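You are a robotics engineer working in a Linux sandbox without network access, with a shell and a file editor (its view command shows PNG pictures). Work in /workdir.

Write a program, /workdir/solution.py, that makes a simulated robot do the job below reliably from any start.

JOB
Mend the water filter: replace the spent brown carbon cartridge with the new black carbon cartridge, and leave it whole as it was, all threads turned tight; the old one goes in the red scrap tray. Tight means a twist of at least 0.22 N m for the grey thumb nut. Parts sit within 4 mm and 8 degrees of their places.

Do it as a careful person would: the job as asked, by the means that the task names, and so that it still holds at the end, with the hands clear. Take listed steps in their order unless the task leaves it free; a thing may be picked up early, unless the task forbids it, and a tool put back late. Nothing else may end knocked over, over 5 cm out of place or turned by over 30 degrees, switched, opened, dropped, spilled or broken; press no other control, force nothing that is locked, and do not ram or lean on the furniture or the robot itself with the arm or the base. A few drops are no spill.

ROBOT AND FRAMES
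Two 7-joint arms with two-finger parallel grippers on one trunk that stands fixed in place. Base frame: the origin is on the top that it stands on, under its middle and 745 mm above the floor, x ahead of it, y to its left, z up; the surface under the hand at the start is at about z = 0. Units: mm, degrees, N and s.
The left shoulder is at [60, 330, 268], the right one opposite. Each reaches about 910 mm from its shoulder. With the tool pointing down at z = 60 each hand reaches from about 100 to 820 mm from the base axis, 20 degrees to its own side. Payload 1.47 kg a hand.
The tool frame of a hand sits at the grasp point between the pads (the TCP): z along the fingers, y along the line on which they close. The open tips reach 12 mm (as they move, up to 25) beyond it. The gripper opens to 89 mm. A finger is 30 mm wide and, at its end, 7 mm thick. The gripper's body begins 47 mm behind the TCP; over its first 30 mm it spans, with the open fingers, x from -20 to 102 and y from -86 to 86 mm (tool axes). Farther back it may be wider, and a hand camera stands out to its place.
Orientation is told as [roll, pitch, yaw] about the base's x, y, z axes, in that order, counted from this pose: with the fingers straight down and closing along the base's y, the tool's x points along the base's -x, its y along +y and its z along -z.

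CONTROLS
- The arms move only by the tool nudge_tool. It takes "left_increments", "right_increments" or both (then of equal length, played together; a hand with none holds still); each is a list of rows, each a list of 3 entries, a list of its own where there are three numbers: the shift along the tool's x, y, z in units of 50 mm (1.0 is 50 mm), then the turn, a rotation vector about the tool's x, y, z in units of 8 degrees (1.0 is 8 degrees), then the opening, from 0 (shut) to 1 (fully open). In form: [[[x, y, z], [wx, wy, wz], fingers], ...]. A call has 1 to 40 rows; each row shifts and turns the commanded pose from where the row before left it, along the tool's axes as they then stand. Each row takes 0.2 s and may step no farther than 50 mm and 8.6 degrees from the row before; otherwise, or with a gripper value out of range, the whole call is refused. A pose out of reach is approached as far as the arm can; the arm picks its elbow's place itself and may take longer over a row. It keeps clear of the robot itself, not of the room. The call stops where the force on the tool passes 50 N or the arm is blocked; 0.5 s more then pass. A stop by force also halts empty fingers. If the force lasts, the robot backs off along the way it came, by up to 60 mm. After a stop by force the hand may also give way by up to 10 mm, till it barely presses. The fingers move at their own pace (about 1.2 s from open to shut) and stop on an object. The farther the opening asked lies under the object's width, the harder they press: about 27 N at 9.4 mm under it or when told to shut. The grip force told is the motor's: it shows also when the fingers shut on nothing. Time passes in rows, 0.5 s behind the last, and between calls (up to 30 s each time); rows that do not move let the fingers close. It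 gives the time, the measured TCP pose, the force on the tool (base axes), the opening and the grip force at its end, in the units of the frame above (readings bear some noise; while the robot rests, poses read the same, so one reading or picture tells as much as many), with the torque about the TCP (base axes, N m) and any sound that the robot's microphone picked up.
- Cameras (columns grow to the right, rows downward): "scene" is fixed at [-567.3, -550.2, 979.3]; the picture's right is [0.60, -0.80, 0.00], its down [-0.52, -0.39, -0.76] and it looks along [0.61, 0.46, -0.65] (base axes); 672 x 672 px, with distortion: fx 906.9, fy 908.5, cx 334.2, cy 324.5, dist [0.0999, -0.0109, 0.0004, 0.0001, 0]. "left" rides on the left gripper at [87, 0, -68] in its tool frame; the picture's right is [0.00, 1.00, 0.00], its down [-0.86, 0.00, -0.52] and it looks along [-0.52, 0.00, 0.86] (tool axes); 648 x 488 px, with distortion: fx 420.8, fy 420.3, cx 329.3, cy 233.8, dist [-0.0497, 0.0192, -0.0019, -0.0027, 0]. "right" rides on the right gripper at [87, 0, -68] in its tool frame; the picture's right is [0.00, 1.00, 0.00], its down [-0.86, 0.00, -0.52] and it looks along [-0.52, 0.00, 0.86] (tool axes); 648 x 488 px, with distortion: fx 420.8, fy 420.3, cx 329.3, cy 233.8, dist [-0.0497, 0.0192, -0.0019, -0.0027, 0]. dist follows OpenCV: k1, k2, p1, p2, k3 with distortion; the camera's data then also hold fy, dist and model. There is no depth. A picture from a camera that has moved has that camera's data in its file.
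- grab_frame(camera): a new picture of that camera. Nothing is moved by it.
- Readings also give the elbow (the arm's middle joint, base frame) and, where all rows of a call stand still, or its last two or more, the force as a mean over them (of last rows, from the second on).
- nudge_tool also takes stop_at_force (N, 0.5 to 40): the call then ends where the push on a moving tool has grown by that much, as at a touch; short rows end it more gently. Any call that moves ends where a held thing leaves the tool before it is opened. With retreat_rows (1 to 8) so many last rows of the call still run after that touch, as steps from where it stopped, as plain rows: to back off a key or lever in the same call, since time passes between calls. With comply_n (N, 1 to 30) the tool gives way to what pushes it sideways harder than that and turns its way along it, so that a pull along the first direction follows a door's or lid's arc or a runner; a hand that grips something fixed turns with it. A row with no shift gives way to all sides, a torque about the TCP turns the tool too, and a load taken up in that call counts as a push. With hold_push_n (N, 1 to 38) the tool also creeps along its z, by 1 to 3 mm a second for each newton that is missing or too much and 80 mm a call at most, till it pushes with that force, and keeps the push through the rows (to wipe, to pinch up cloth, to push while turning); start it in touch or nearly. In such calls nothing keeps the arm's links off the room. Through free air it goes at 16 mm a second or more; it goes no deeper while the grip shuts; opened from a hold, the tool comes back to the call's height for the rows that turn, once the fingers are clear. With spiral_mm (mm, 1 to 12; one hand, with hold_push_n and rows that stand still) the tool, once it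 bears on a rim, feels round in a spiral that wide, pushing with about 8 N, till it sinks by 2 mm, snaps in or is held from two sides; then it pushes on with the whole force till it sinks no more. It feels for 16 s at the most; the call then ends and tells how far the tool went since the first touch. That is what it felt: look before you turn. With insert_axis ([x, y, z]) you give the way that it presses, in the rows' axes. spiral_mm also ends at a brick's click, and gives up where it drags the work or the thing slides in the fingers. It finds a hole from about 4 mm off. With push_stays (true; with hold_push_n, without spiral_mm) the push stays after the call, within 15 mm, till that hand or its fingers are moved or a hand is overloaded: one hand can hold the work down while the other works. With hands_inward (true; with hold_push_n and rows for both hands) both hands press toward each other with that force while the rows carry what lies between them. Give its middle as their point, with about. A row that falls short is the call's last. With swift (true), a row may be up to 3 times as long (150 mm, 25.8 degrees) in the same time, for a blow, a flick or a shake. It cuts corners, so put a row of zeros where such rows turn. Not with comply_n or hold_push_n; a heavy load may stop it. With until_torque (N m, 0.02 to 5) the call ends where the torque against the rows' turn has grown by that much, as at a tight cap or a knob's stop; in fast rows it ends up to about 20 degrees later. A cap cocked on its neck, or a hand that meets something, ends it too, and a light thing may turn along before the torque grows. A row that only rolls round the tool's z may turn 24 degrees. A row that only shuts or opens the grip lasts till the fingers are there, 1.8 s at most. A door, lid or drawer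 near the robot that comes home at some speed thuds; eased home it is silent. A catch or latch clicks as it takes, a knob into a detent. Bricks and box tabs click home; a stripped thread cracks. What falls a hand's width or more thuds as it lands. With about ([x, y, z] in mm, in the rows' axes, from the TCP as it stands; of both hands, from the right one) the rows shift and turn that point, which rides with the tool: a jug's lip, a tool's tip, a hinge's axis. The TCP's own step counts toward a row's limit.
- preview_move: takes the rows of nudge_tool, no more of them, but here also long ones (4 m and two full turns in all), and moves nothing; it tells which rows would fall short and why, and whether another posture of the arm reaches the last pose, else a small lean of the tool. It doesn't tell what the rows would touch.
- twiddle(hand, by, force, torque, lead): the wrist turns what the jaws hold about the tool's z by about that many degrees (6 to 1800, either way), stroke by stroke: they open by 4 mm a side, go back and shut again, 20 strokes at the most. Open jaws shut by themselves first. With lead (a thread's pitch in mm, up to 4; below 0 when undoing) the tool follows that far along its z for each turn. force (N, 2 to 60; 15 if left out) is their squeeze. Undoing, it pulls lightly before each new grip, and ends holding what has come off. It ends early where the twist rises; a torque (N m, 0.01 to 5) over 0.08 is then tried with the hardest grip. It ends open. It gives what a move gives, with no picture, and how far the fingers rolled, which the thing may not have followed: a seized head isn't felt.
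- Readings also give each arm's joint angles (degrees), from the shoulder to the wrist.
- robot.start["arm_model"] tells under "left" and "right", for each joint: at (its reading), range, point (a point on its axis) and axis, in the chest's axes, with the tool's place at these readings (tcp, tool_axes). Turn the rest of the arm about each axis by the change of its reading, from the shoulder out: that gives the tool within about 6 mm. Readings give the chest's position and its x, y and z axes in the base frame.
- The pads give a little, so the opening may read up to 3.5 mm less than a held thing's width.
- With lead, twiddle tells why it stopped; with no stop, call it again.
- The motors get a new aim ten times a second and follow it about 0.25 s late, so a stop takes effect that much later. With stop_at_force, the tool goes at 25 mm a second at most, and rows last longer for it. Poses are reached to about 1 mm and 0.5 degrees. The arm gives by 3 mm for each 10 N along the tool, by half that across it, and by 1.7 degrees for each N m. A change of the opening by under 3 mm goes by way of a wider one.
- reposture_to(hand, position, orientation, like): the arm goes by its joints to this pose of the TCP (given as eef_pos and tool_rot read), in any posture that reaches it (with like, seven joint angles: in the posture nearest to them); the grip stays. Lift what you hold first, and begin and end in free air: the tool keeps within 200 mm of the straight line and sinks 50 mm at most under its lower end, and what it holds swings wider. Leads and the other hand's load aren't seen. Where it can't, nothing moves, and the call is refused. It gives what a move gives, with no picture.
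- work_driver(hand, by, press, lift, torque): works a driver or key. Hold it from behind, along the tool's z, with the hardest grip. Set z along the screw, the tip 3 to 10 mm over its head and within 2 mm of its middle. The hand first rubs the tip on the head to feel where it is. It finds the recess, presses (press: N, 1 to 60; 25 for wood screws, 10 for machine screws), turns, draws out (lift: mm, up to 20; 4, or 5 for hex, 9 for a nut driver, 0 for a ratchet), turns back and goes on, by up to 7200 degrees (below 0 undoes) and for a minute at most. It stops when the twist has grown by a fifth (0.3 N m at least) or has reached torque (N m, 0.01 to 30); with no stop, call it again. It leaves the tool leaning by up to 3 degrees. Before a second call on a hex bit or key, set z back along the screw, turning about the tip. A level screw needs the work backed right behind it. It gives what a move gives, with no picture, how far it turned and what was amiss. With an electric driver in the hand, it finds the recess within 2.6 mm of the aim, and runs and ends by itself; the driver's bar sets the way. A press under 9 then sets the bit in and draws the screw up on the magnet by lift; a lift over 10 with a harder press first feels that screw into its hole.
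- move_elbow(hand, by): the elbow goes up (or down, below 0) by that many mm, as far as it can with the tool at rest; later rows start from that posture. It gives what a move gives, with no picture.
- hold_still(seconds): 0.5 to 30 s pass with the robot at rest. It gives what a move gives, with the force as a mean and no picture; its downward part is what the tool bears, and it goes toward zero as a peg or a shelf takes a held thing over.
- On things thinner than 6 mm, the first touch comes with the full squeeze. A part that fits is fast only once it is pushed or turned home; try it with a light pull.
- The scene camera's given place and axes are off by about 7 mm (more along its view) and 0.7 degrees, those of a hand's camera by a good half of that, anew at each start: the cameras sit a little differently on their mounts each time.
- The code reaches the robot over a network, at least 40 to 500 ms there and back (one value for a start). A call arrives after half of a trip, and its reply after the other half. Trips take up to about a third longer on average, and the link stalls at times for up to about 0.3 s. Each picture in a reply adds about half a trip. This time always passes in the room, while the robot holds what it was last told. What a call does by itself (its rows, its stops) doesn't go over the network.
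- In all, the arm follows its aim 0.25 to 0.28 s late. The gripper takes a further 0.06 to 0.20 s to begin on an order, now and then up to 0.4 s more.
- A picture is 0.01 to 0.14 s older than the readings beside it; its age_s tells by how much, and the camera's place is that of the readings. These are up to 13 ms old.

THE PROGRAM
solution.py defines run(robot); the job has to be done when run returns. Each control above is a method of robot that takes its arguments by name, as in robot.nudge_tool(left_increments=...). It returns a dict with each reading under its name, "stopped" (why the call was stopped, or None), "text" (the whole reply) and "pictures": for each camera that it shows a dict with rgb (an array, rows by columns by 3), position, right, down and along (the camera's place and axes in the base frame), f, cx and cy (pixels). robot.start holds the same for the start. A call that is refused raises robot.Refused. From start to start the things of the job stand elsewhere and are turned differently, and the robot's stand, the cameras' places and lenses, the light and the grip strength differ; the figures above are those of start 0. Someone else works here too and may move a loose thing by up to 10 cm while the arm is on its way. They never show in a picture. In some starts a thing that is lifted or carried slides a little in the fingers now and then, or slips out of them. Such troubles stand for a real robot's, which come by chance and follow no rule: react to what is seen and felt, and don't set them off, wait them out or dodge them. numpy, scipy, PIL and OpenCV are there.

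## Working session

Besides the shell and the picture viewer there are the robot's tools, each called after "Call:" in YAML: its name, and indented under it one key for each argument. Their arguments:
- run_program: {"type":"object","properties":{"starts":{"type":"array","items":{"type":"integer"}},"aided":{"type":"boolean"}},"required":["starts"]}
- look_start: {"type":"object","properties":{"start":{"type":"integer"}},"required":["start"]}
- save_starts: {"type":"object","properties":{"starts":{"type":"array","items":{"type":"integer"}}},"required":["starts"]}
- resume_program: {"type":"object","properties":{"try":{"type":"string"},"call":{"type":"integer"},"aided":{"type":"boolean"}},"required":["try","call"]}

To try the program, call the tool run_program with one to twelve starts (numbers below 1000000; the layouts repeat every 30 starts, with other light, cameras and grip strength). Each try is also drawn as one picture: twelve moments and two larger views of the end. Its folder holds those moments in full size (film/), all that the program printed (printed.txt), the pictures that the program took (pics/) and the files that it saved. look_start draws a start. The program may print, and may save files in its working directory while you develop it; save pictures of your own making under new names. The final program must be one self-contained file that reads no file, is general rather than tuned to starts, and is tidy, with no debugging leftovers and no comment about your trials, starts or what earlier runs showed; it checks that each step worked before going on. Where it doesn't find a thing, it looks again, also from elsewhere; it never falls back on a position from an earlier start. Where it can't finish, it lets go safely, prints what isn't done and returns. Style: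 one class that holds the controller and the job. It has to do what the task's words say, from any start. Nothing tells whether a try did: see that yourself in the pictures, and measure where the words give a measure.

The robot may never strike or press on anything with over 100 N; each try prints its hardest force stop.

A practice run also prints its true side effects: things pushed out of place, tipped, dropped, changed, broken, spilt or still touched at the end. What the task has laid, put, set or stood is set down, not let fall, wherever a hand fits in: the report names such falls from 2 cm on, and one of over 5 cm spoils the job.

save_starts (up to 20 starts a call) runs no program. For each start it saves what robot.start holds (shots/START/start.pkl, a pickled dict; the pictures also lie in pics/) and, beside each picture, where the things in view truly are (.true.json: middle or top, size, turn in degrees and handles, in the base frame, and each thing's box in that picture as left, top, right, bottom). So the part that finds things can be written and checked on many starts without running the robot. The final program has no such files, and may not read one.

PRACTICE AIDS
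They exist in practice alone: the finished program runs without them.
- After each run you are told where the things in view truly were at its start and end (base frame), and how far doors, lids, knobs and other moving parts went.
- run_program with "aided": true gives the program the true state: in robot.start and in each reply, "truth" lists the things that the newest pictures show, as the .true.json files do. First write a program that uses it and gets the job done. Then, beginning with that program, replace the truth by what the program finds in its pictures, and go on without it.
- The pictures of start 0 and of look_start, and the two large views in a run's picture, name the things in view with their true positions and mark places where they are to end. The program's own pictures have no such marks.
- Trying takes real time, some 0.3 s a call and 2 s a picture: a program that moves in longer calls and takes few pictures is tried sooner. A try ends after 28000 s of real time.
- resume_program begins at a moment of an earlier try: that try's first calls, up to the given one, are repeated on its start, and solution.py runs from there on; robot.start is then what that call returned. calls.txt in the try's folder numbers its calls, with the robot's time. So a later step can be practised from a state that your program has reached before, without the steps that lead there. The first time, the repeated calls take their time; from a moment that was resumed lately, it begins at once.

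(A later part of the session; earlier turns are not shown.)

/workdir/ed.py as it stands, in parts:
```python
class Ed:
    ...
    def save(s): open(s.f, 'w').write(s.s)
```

```bash
cd /workdir && md5sum solution.py main.py && wc -l solution.py && ls runs | tail -25
```

```text
cbcd4ca1104ccba358edd5084a054247  solution.py
cbcd4ca1104ccba358edd5084a054247  main.py
1661 solution.py
051_start160
051_start161
051_start162
051_start175
052_start197
052_start198
052_start199
052_start200
052_start201
052_start202
052_start203
052_start204
052_start205
052_start206
052_start207
052_start208
053_start209
053_start210
053_start211
053_start212
053_start213
053_start214
053_start215
053_start216
053_start217
```

Call:
run_program:
  starts: [218,219,220,221,222,223,224,225,226]

```text
start 218: the program ran to its end; ended at 630 s after 421 calls; force stops 0; side effects: none; picture: runs/054_start218/film.png
truly, at the start (base frame, mm): water filter base middle [195.0, 9.0, 91.0], turned -60.0 degrees; blue mineral cartridge middle [185.0, 4.0, 47.0], turned -60.0 degrees; new black carbon cartridge middle [296.0, -239.0, 19.0], turned -77.0 degrees; orange spacer disc middle [185.0, 4.0, 98.0], turned -60.0 degrees; white pleated cartridge middle [185.0, 4.0, 119.0], turned -60.0 degrees; clear filter housing middle [185.0, 4.0, 94.0], turned -60.0 degrees; grey thumb nut middle [185.0, 4.0, 163.0], turned -60.0 degrees; yellow end cap middle [185.0, 4.0, 180.0], turned -60.0 degrees; spent brown carbon cartridge middle [185.0, 4.0, 77.0], turned -60.0 degrees; water filter leaflet middle [478.0, 70.0, 133.0], turned -83.0 degrees; red scrap tray middle [261.0, 221.0, 6.0], turned -84.0 degrees; green tray middle [261.0, -219.0, 6.0], turned -88.0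 degrees
truly, at the end (base frame, mm): water filter base middle [195.0, 9.0, 91.0], turned -60.0 degrees; blue mineral cartridge middle [185.0, 3.0, 47.0], turned -60.0 degrees; new black carbon cartridge middle [185.0, 4.0, 77.0], turned 52.0 degrees; orange spacer disc middle [185.0, 3.0, 98.0], turned -159.0 degrees; white pleated cartridge middle [186.0, 3.0, 119.0], turned -59.0 degrees; clear filter housing middle [185.0, 3.0, 94.0], turned -60.0 degrees; grey thumb nut middle [185.0, 3.0, 163.0], turned -77.0 degrees; yellow end cap middle [185.0, 3.0, 180.0], turned -51.0 degrees; spent brown carbon cartridge middle [251.0, 202.0, 19.0], turned 101.0 degrees; water filter leaflet middle [478.0, 70.0, 133.0], turned -83.0 degrees; red scrap tray middle [261.0, 221.0, 6.0], turned -84.0 degrees; green tray middle [261.0, -219.0, 6.0], turned -88.0 degrees
The filter is mended.

start 219: the program ran to its end; ended at 635 s after 429 calls; force stops 0; side effects: none; picture: runs/054_start219/film.png
truly, at the start (base frame, mm): water filter base middle [192.0, 68.0, 91.0], turned -108.0 degrees; blue mineral cartridge middle [181.0, 72.0, 47.0], turned -108.0 degrees; new black carbon cartridge middle [210.0, -76.0, 15.0], turned -54.0 degrees; orange spacer disc middle [181.0, 72.0, 98.0], turned -108.0 degrees; white pleated cartridge middle [181.0, 72.0, 119.0], turned -108.0 degrees; clear filter housing middle [181.0, 72.0, 94.0], turned -108.0 degrees; grey thumb nut middle [181.0, 72.0, 163.0], turned -108.0 degrees; yellow end cap middle [181.0, 72.0, 180.0], turned -108.0 degrees; spent brown carbon cartridge middle [181.0, 72.0, 77.0], turned -108.0 degrees; purifier scrap top [230.0, 283.0, 4.0], turned -100.0 degrees; water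 filter leaflet middle [442.0, 80.0, 133.0], turned -96.0 degrees; red scrap tray middle [230.0, 283.0, 6.0], turned -100.0 degrees
truly, at the end (base frame, mm): water filter base middle [192.0, 68.0, 91.0], turned -108.0 degrees; blue mineral cartridge middle [181.0, 71.0, 47.0], turned -108.0 degrees; new black carbon cartridge middle [181.0, 72.0, 77.0], turned 158.0 degrees; orange spacer disc middle [181.0, 72.0, 98.0], turned -102.0 degrees; white pleated cartridge middle [181.0, 72.0, 119.0], turned -108.0 degrees; clear filter housing middle [181.0, 71.0, 94.0], turned -108.0 degrees; grey thumb nut middle [181.0, 71.0, 163.0], turned -117.0 degrees; yellow end cap middle [181.0, 71.0, 180.0], turned -18.0 degrees; spent brown carbon cartridge middle [229.0, 283.0, 19.0], turned 63.0 degrees; purifier scrap top [230.0, 283.0, 4.0], turned -100.0 degrees; water filter leaflet middle [442.0, 80.0, 133.0], turned -96.0 degrees; red scrap tray middle [230.0, 283.0, 6.0], turned -100.0 degrees; green tray middle [175.0, -215.0, 6.0], turned -84.0 degrees
The filter is mended.

start 220: the program ran to its end; ended at 692 s after 434 calls; force stops 0; side effects: none; picture: runs/054_start220/film.png
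truly, at the start (base frame, mm): water filter base middle [142.0, 36.0, 91.0], turned -84.0 degrees; blue mineral cartridge middle [130.0, 35.0, 47.0], turned -84.0 degrees; new black carbon cartridge middle [164.0, -138.0, 15.0], turned 112.0 degrees; orange spacer disc middle [130.0, 35.0, 98.0], turned -84.0 degrees; white pleated cartridge middle [130.0, 35.0, 119.0], turned -84.0 degrees; clear filter housing middle [130.0, 35.0, 94.0], turned -84.0 degrees; grey thumb nut middle [130.0, 35.0, 163.0], turned -84.0 degrees; yellow end cap middle [130.0, 35.0, 180.0], turned -84.0 degrees; spent brown carbon cartridge middle [130.0, 35.0, 77.0], turned -84.0 degrees; purifier scrap top [271.0, 282.0, 4.0], turned -86.0 degrees; water filter leaflet middle [502.0, 33.0, 133.0], turned -91.0 degrees; red scrap tray middle [271.0, 282.0, 6.0], turned -86.0 degrees
truly, at the end (base frame, mm): water filter base middle [142.0, 36.0, 91.0], turned -84.0 degrees; blue mineral cartridge middle [131.0, 35.0, 47.0], turned -84.0 degrees; new black carbon cartridge middle [131.0, 35.0, 77.0], turned 110.0 degrees; orange spacer disc middle [130.0, 34.0, 98.0], turned -84.0 degrees; white pleated cartridge middle [131.0, 34.0, 119.0], turned -84.0 degrees; clear filter housing middle [130.0, 35.0, 94.0], turned -85.0 degrees; grey thumb nut middle [130.0, 35.0, 163.0], turned -100.0 degrees; yellow end cap middle [130.0, 35.0, 180.0], turned -94.0 degrees; spent brown carbon cartridge middle [272.0, 281.0, 19.0], turned -133.0 degrees; purifier scrap top [271.0, 282.0, 4.0], turned -86.0 degrees; green tray middle [274.0, -180.0, 6.0], turned -96.0 degrees; red scrap tray middle [271.0, 282.0, 6.0], turned -86.0 degrees; water filter leaflet middle [502.0, 33.0, 133.0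], turned -91.0 degrees
The filter is mended.

start 221: the program ran to its end; ended at 763 s after 530 calls; force stops 0; side effects: none; picture: runs/054_start221/film.png
truly, at the start (base frame, mm): water filter base middle [141.0, -124.0, 91.0], turned -79.0 degrees; blue mineral cartridge middle [130.0, -126.0, 47.0], turned -79.0 degrees; new black carbon cartridge middle [201.0, -285.0, 19.0], turned -86.0 degrees; orange spacer disc middle [130.0, -126.0, 98.0], turned -79.0 degrees; clear filter housing middle [130.0, -126.0, 94.0], turned -79.0 degrees; grey thumb nut middle [130.0, -126.0, 163.0], turned -79.0 degrees; yellow end cap middle [130.0, -126.0, 180.0], turned -79.0 degrees; spent brown carbon cartridge middle [130.0, -126.0, 77.0], turned -79.0 degrees; purifier scrap top [264.0, 150.0, 4.0], turned -93.0 degrees; water filter leaflet middle [492.0, -18.0, 133.0], turned -91.0 degrees; green tray middle [234.0, -310.0, 6.0], turned -92.0 degrees
truly, at the end (base frame, mm): water filter base middle [141.0, -124.0, 91.0], turned -79.0 degrees; blue mineral cartridge middle [130.0, -126.0, 47.0], turned -79.0 degrees; new black carbon cartridge middle [130.0, -126.0, 77.0], turned 76.0 degrees; orange spacer disc middle [130.0, -126.0, 98.0], turned -78.0 degrees; clear filter housing middle [130.0, -125.0, 94.0], turned -68.0 degrees; grey thumb nut middle [130.0, -126.0, 163.0], turned 23.0 degrees; yellow end cap middle [130.0, -126.0, 180.0], turned -76.0 degrees; spent brown carbon cartridge middle [260.0, 151.0, 19.0], turned -86.0 degrees; purifier scrap top [264.0, 150.0, 4.0], turned -93.0 degrees; green tray middle [234.0, -310.0, 6.0], turned -92.0 degrees; red scrap tray middle [264.0, 150.0, 6.0], turned -93.0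 degrees; water filter leaflet middle [492.0, -18.0, 133.0], turned -91.0 degrees
the thumb nut slipped out of the fingers
The filter is mended.

start 222: the program ran to its end; ended at 644 s after 444 calls; force stops 0; side effects: none; picture: runs/054_start222/film.png
truly, at the start (base frame, mm): water filter base middle [215.0, -22.0, 91.0], turned -116.0 degrees; blue mineral cartridge middle [205.0, -17.0, 47.0], turned -116.0 degrees; new black carbon cartridge middle [32.0, -159.0, 15.0], turned -152.0 degrees; orange spacer disc middle [205.0, -17.0, 98.0], turned -116.0 degrees; white pleated cartridge middle [205.0, -17.0, 119.0], turned -116.0 degrees; clear filter housing middle [205.0, -17.0, 94.0], turned -116.0 degrees; grey thumb nut middle [205.0, -17.0, 163.0], turned -116.0 degrees; yellow end cap middle [205.0, -17.0, 180.0], turned -116.0 degrees; spent brown carbon cartridge middle [205.0, -17.0, 77.0], turned -116.0 degrees; purifier scrap top [263.0, 234.0, 4.0], turned -91.0 degrees; water filter leaflet middle [474.0, 68.0, 133.0], turned -98.0 degrees; red scrap tray middle [263.0, 234.0, 6.0], turned -91.0 degrees; green tray middle [229.0, -243.0, 6.0], turned -89.0 degrees
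truly, at the end (base frame, mm): water filter base middle [215.0, -22.0, 91.0], turned -116.0 degrees; blue mineral cartridge middle [205.0, -17.0, 47.0], turned -116.0 degrees; new black carbon cartridge middle [204.0, -16.0, 77.0], turned -69.0 degrees; orange spacer disc middle [205.0, -16.0, 98.0], turned -116.0 degrees; white pleated cartridge middle [206.0, -17.0, 119.0], turned -128.0 degrees; clear filter housing middle [204.0, -16.0, 94.0], turned -116.0 degrees; grey thumb nut middle [205.0, -17.0, 163.0], turned -127.0 degrees; yellow end cap middle [205.0, -17.0, 180.0], turned -135.0 degrees; spent brown carbon cartridge middle [265.0, 234.0, 19.0], turned 89.0 degrees; purifier scrap top [263.0, 234.0, 4.0], turned -91.0 degrees; water filter leaflet middle [474.0, 68.0, 133.0], turned -98.0 degrees; green tray middle [229.0, -243.0, 6.0], turned -89.0 degrees; red scrap tray middle [263.0, 234.0, 6.0], turned -91.0 degrees
The filter is mended.

start 223: the program ran to its end; ended at 641 s after 425 calls; force stops 0; side effects: none; picture: runs/054_start223/film.png
truly, at the start (base frame, mm): water filter base middle [175.0, 54.0, 91.0], turned -125.0 degrees; blue mineral cartridge middle [166.0, 60.0, 47.0], turned -125.0 degrees; new black carbon cartridge middle [25.0, -198.0, 15.0], turned 137.0 degrees; orange spacer disc middle [166.0, 60.0, 98.0], turned -125.0 degrees; white pleated cartridge middle [166.0, 60.0, 119.0], turned -125.0 degrees; clear filter housing middle [166.0, 60.0, 94.0], turned -125.0 degrees; grey thumb nut middle [166.0, 60.0, 163.0], turned -125.0 degrees; yellow end cap middle [166.0, 60.0, 180.0], turned -125.0 degrees; spent brown carbon cartridge middle [166.0, 60.0, 77.0], turned -125.0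 degrees; purifier scrap top [213.0, 261.0, 4.0], turned -81.0 degrees; water filter leaflet middle [438.0, 119.0, 133.0], turned -84.0 degrees; red scrap tray middle [213.0, 261.0, 6.0], turned -81.0 degrees
truly, at the end (base frame, mm): water filter base middle [178.0, 54.0, 91.0], turned -127.0 degrees; blue mineral cartridge middle [169.0, 61.0, 47.0], turned -127.0 degrees; new black carbon cartridge middle [169.0, 60.0, 77.0], turned 153.0 degrees; orange spacer disc middle [169.0, 60.0, 98.0], turned -63.0 degrees; white pleated cartridge middle [169.0, 61.0, 119.0], turned -116.0 degrees; clear filter housing middle [169.0, 61.0, 94.0], turned -126.0 degrees; grey thumb nut middle [169.0, 60.0, 163.0], turned 157.0 degrees; yellow end cap middle [169.0, 60.0, 180.0], turned -123.0 degrees; spent brown carbon cartridge middle [203.0, 244.0, 19.0], turned 107.0 degrees; purifier scrap top [213.0, 261.0, 4.0], turned -81.0 degrees; water filter leaflet middle [438.0, 119.0, 133.0], turned -84.0 degrees; red scrap tray middle [213.0, 261.0, 6.0], turned -81.0 degrees; green tray middle [224.0, -144.0, 6.0], turned -97.0 degrees
The filter is mended.

start 224: the program ran to its end; ended at 647 s after 457 calls; force stops 0; side effects: none; picture: runs/054_start224/film.png
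truly, at the start (base frame, mm): water filter base middle [199.0, 3.0, 91.0], turned -153.0 degrees; blue mineral cartridge middle [193.0, 13.0, 47.0], turned -153.0 degrees; new black carbon cartridge middle [78.0, -227.0, 15.0], turned -164.0 degrees; orange spacer disc middle [193.0, 13.0, 98.0], turned -153.0 degrees; clear filter housing middle [193.0, 13.0, 94.0], turned -153.0 degrees; grey thumb nut middle [193.0, 13.0, 163.0], turned -153.0 degrees; yellow end cap middle [193.0, 13.0, 180.0], turned -153.0 degrees; spent brown carbon cartridge middle [193.0, 13.0, 77.0], turned -153.0 degrees; purifier scrap top [266.0, 205.0, 4.0], turned -92.0 degrees; water filter leaflet middle [465.0, 68.0, 133.0], turned -89.0 degrees; red scrap tray middle [266.0, 205.0, 6.0], turned -92.0 degrees; green tray middle [281.0, -259.0, 6.0], turned -80.0 degrees
truly, at the end (base frame, mm): water filter base middle [199.0, 3.0, 91.0], turned -153.0 degrees; blue mineral cartridge middle [193.0, 14.0, 47.0], turned -153.0 degrees; new black carbon cartridge middle [194.0, 13.0, 77.0], turned -175.0 degrees; orange spacer disc middle [193.0, 14.0, 98.0], turned -156.0 degrees; clear filter housing middle [193.0, 14.0, 94.0], turned -155.0 degrees; grey thumb nut middle [193.0, 14.0, 163.0], turned -170.0 degrees; yellow end cap middle [193.0, 14.0, 180.0], turned -155.0 degrees; spent brown carbon cartridge middle [275.0, 188.0, 19.0], turned -35.0 degrees; purifier scrap top [266.0, 205.0, 4.0], turned -92.0 degrees; water filter leaflet middle [465.0, 68.0, 133.0], turned -89.0 degrees; red scrap tray middle [266.0, 205.0, 6.0], turned -92.0 degrees; green tray middle [281.0, -259.0, 6.0], turned -80.0 degrees
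The filter is mended.

start 225: the program ran to its end; ended at 632 s after 465 calls; force stops 0; side effects: none; picture: runs/054_start225/film.png
truly, at the start (base frame, mm): water filter base middle [217.0, -63.0, 91.0], turned -126.0 degrees; blue mineral cartridge middle [208.0, -56.0, 47.0], turned -126.0 degrees; new black carbon cartridge middle [257.0, -311.0, 19.0], turned 55.0 degrees; orange spacer disc middle [208.0, -56.0, 98.0], turned -126.0 degrees; white pleated cartridge middle [208.0, -56.0, 119.0], turned -126.0 degrees; clear filter housing middle [208.0, -56.0, 94.0], turned -126.0 degrees; grey thumb nut middle [208.0, -56.0, 163.0], turned -126.0 degrees; yellow end cap middle [208.0, -56.0, 180.0], turned -126.0 degrees; spent brown carbon cartridge middle [208.0, -56.0, 77.0], turned -126.0 degrees; purifier scrap top [265.0, 156.0, 4.0], turned -94.0 degrees; water filter leaflet middle [485.0, 29.0, 133.0], turned -100.0 degrees; green tray middle [257.0, -311.0, 6.0], turned -125.0 degrees; red scrap tray middle [265.0, 156.0, 6.0], turned -94.0 degrees
truly, at the end (base frame, mm): water filter base middle [218.0, -62.0, 91.0], turned -127.0 degrees; blue mineral cartridge middle [210.0, -56.0, 47.0], turned -127.0 degrees; new black carbon cartridge middle [209.0, -55.0, 77.0], turned 138.0 degrees; orange spacer disc middle [209.0, -55.0, 98.0], turned -166.0 degrees; white pleated cartridge middle [208.0, -56.0, 119.0], turned -146.0 degrees; clear filter housing middle [209.0, -56.0, 94.0], turned -127.0 degrees; grey thumb nut middle [209.0, -56.0, 163.0], turned -144.0 degrees; yellow end cap middle [209.0, -56.0, 180.0], turned -127.0 degrees; spent brown carbon cartridge middle [266.0, 158.0, 19.0], turned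 -47.0 degrees; purifier scrap top [265.0, 156.0, 4.0], turned -94.0 degrees; water filter leaflet middle [485.0, 29.0, 133.0], turned -100.0 degrees; red scrap tray middle [265.0, 156.0, 6.0], turned -94.0 degrees; green tray middle [257.0, -311.0, 6.0], turned -125.0 degrees
the brown cartridge slipped out of the fingers
The filter is mended.

start 226: the program ran to its end; ended at 787 s after 509 calls; force stops 0; side effects: none; picture: runs/054_start226/film.png
truly, at the start (base frame, mm): water filter base middle [210.0, -47.0, 91.0], turned -86.0 degrees; blue mineral cartridge middle [199.0, -48.0, 47.0], turned -86.0 degrees; new black carbon cartridge middle [110.0, -174.0, 15.0], turned -96.0 degrees; orange spacer disc middle [199.0, -48.0, 98.0], turned -86.0 degrees; white pleated cartridge middle [199.0, -48.0, 119.0], turned -86.0 degrees; clear filter housing middle [199.0, -48.0, 94.0], turned -86.0 degrees; grey thumb nut middle [199.0, -48.0, 163.0], turned -86.0 degrees; yellow end cap middle [199.0, -48.0, 180.0], turned -86.0 degrees; spent brown carbon cartridge middle [199.0, -48.0, 77.0], turned -86.0 degrees; purifier scrap top [265.0, 222.0, 4.0], turned -91.0 degrees; water filter leaflet middle [475.0, 10.0, 133.0], turned -94.0 degrees; green tray middle [276.0, -230.0, 6.0], turned -96.0 degrees; red scrap tray middle [265.0, 222.0, 6.0], turned -91.0 degrees
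truly, at the end (base frame, mm): water filter base middle [210.0, -46.0, 91.0], turned -86.0 degrees; blue mineral cartridge middle [198.0, -47.0, 47.0], turned -86.0 degrees; new black carbon cartridge middle [199.0, -47.0, 77.0], turned 24.0 degrees; orange spacer disc middle [198.0, -47.0, 98.0], turned -130.0 degrees; white pleated cartridge middle [198.0, -47.0, 119.0], turned 36.0 degrees; clear filter housing middle [198.0, -47.0, 94.0], turned -86.0 degrees; grey thumb nut middle [198.0, -47.0, 163.0], turned -98.0 degrees; yellow end cap middle [198.0, -47.0, 180.0], turned -74.0 degrees; spent brown carbon cartridge middle [264.0, 224.0, 19.0], turned 91.0 degrees; purifier scrap top [265.0, 222.0, 4.0], turned -91.0 degrees; green tray middle [276.0, -230.0, 6.0], turned -96.0 degrees; water filter leaflet middle [475.0, 10.0, 133.0], turned -94.0 degrees; red scrap tray middle [265.0, 222.0, 6.0], turned -91.0 degrees
The filter is mended.
```

```bash
cd /workdir && cat > /tmp/mont_white.py <<'EOF'
import glob, sys
from PIL import Image, ImageDraw
runs = ['053_start212','053_start214','053_start215','053_start216','053_start217','054_start221','054_start224']
for r in runs:
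    fs = sorted(glob.glob(f'runs/{r}/pics/*right.png'))
    print(r, len(fs), [f.split('/')[-1] for f in fs[-14:]])
    print('   ', open(f'runs/{r}/printed.txt').read().strip().replace('\n',' | ')[:300])
W,H=324,244
idx=[-12,-10,-8,-1]
m=Image.new('RGB',(W*len(idx),H*len(runs)))
d=ImageDraw.Draw(m)
for i,r in enumerate(runs):
    fs = sorted(glob.glob(f'runs/{r}/pics/*right.png'))
    for j,k in enumerate(idx):
        m.paste(Image.open(fs[k]).convert('RGB').resize((W,H)),(j*W,i*H))
        d.text((j*W+4,i*H+4),f'{r[-3:]} {k}',fill=(255,0,0))
m.save('/tmp/white_check.png')
EOF
python3 /tmp/mont_white.py
```

```text
053_start212 51 ['333_right.png', '350_right.png', '354_right.png', '366_right.png', '382_right.png', '386_right.png', '397_right.png', '412_right.png', '416_right.png', '429_right.png', '482_right.png', '486_right.png', '497_right.png', '510_right.png']
    The filter is mended.
053_start214 49 ['315_right.png', '328_right.png', '332_right.png', '344_right.png', '358_right.png', '362_right.png', '372_right.png', '388_right.png', '393_right.png', '404_right.png', '459_right.png', '463_right.png', '473_right.png', '485_right.png']
    The filter is mended.
053_start215 49 ['308_right.png', '319_right.png', '324_right.png', '334_right.png', '344_right.png', '348_right.png', '360_right.png', '372_right.png', '376_right.png', '387_right.png', '445_right.png', '449_right.png', '458_right.png', '470_right.png']
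    The filter is mended.
053_start216 51 ['319_right.png', '329_right.png', '339_right.png', '343_right.png', '357_right.png', '361_right.png', '370_right.png', '381_right.png', '386_right.png', '397_right.png', '450_right.png', '454_right.png', '464_right.png', '476_right.png']
    The filter is mended.
053_start217 51 ['327_right.png', '341_right.png', '345_right.png', '356_right.png', '371_right.png', '375_right.png', '384_right.png', '398_right.png', '402_right.png', '414_right.png', '471_right.png', '475_right.png', '487_right.png', '499_right.png']
    The filter is mended.
054_start221 59 ['414_right.png', '426_right.png', '430_right.png', '443_right.png', '454_right.png', '458_right.png', '470_right.png', '486_right.png', '490_right.png', '502_right.png', '554_right.png', '558_right.png', '569_right.png', '581_right.png']
    the thumb nut slipped out of the fingers | The filter is mended.
054_start224 52 ['325_right.png', '340_right.png', '344_right.png', '355_right.png', '372_right.png', '376_right.png', '386_right.png', '410_right.png', '414_right.png', '424_right.png', '477_right.png', '481_right.png', '493_right.png', '506_right.png']
    The filter is mended.
```

View /tmp/white_check.png

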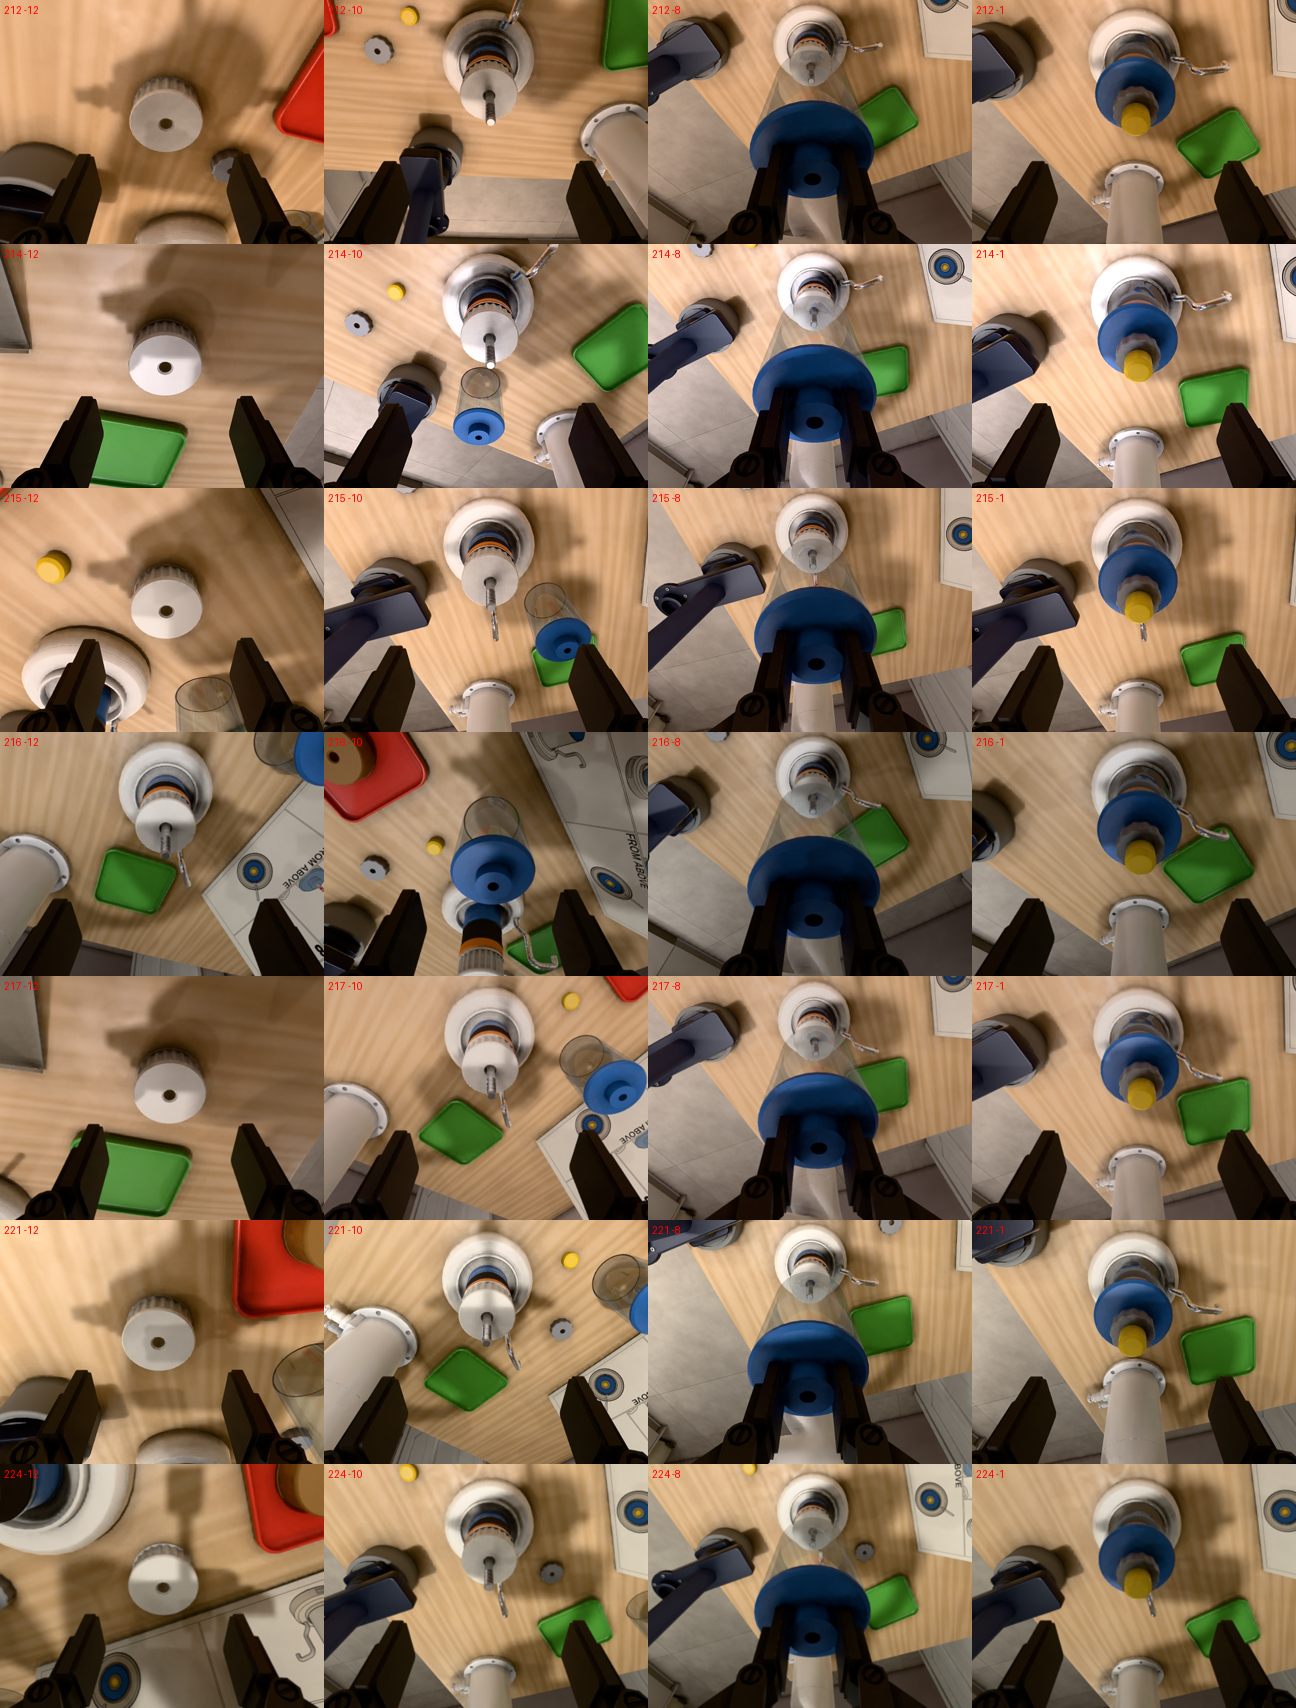

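```bash
cd /workdir && md5sum solution.py && python3 -m pyflakes solution.py 2>/dev/null; python3 -c "
import ast
t=ast.parse(open('solution.py').read())
print([ (type(n).__name__, getattr(n,'name','')) for n in t.body if isinstance(n,(ast.ClassDef,ast.FunctionDef,ast.Import,ast.ImportFrom))])
"; grep -nE "open\(|imwrite|\.save\(|pickle|truth|np\.load|debug|trial|TODO" solution.py; grep -n "print(" solution.py; ls runs/054_start221; grep -n "twiddle" runs/054_start221/calls.txt | cut -c1-260 | tail -8
```

```text
cbcd4ca1104ccba358edd5084a054247  solution.py
[('ImportFrom', ''), ('ImportFrom', ''), ('Import', ''), ('Import', ''), ('ImportFrom', ''), ('ImportFrom', ''), ('FunctionDef', 'part'), ('FunctionDef', 'drum'), ('FunctionDef', 'toward'), ('FunctionDef', 'bearing'), ('FunctionDef', 'wrapped'), ('FunctionDef', 'headings_at'), ('FunctionDef', 'ramp'), ('FunctionDef', 'turned'), ('FunctionDef', 'tipped'), ('FunctionDef', 'hand_axes'), ('FunctionDef', 'resting'), ('FunctionDef', 'unsteadiness'), ('FunctionDef', 'surface'), ('FunctionDef', 'best_first'), ('FunctionDef', 'top_merit'), ('FunctionDef', 'disc'), ('FunctionDef', 'square'), ('FunctionDef', 'within'), ('FunctionDef', 'lookup'), ('FunctionDef', 'sample'), ('ClassDef', 'FilterRepair'), ('FunctionDef', 'run')]
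959:        trials = np.stack(np.meshgrid(np.arange(-12.0, 12.5, 0.5), pitches), -1).reshape(-1, 2)
960:        sharp = self.sharpness(view, sections, [model(x)[:2] for x in trials])
961:        merit = sharp - 0.006 * np.abs(trials[:, 0]) - 0.003 * np.abs(trials[:, 1])
963:            self.held.foot, self.held.axes = slid(trials[np.argmax(merit)])
1338:            ray, trials = (spot - view.place) / (spot - view.place)[2], []
1345:                trials.append((merits.max() - 0.12 * unsteadiness(axes), (middle + shift - ray * shift[2], axes)))
1346:            yield [pose for _, pose in best_first(trials)[:5]]
1616:                print(slip)
1625:            print(f"Trying again: {trouble}.")
1643:                print(f"While letting go: {trouble}.")
1654:            print("The filter is mended.")
1656:            print(f"Stopped: {trouble}. Not done: {'; '.join(step[0] for step in steps) or 'the last look'}.")
calls.txt
film
film.png
pics
printed.txt
solution.py
494:494 719.3 s twiddle
```

```bash
cd /workdir && for d in runs/052_start* runs/053_start* runs/054_start*; do echo "$(basename $d): $(tr '\n' '|' < $d/printed.txt)"; done
```

```text
052_start197: The filter is mended.|
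052_start198: The filter is mended.|
052_start199: The filter is mended.|
052_start200: The filter is mended.|
052_start201: the housing slipped out of the fingers|the housing slipped out of the fingers|The filter is mended.|
052_start202: The filter is mended.|
052_start203: The filter is mended.|
052_start204: The filter is mended.|
052_start205: The filter is mended.|
052_start206: the brown cartridge slipped out of the fingers|The filter is mended.|
052_start207: The filter is mended.|
052_start208: The filter is mended.|
053_start209: The filter is mended.|
053_start210: The filter is mended.|
053_start211: the brown cartridge slipped out of the fingers|The filter is mended.|
053_start212: The filter is mended.|
053_start213: The filter is mended.|
053_start214: The filter is mended.|
053_start215: The filter is mended.|
053_start216: The filter is mended.|
053_start217: The filter is mended.|
054_start218: The filter is mended.|
054_start219: The filter is mended.|
054_start220: The filter is mended.|
054_start221: the thumb nut slipped out of the fingers|The filter is mended.|
054_start222: The filter is mended.|
054_start223: The filter is mended.|
054_start224: The filter is mended.|
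054_start225: the brown cartridge slipped out of the fingers|The filter is mended.|
054_start226: The filter is mended.|
```

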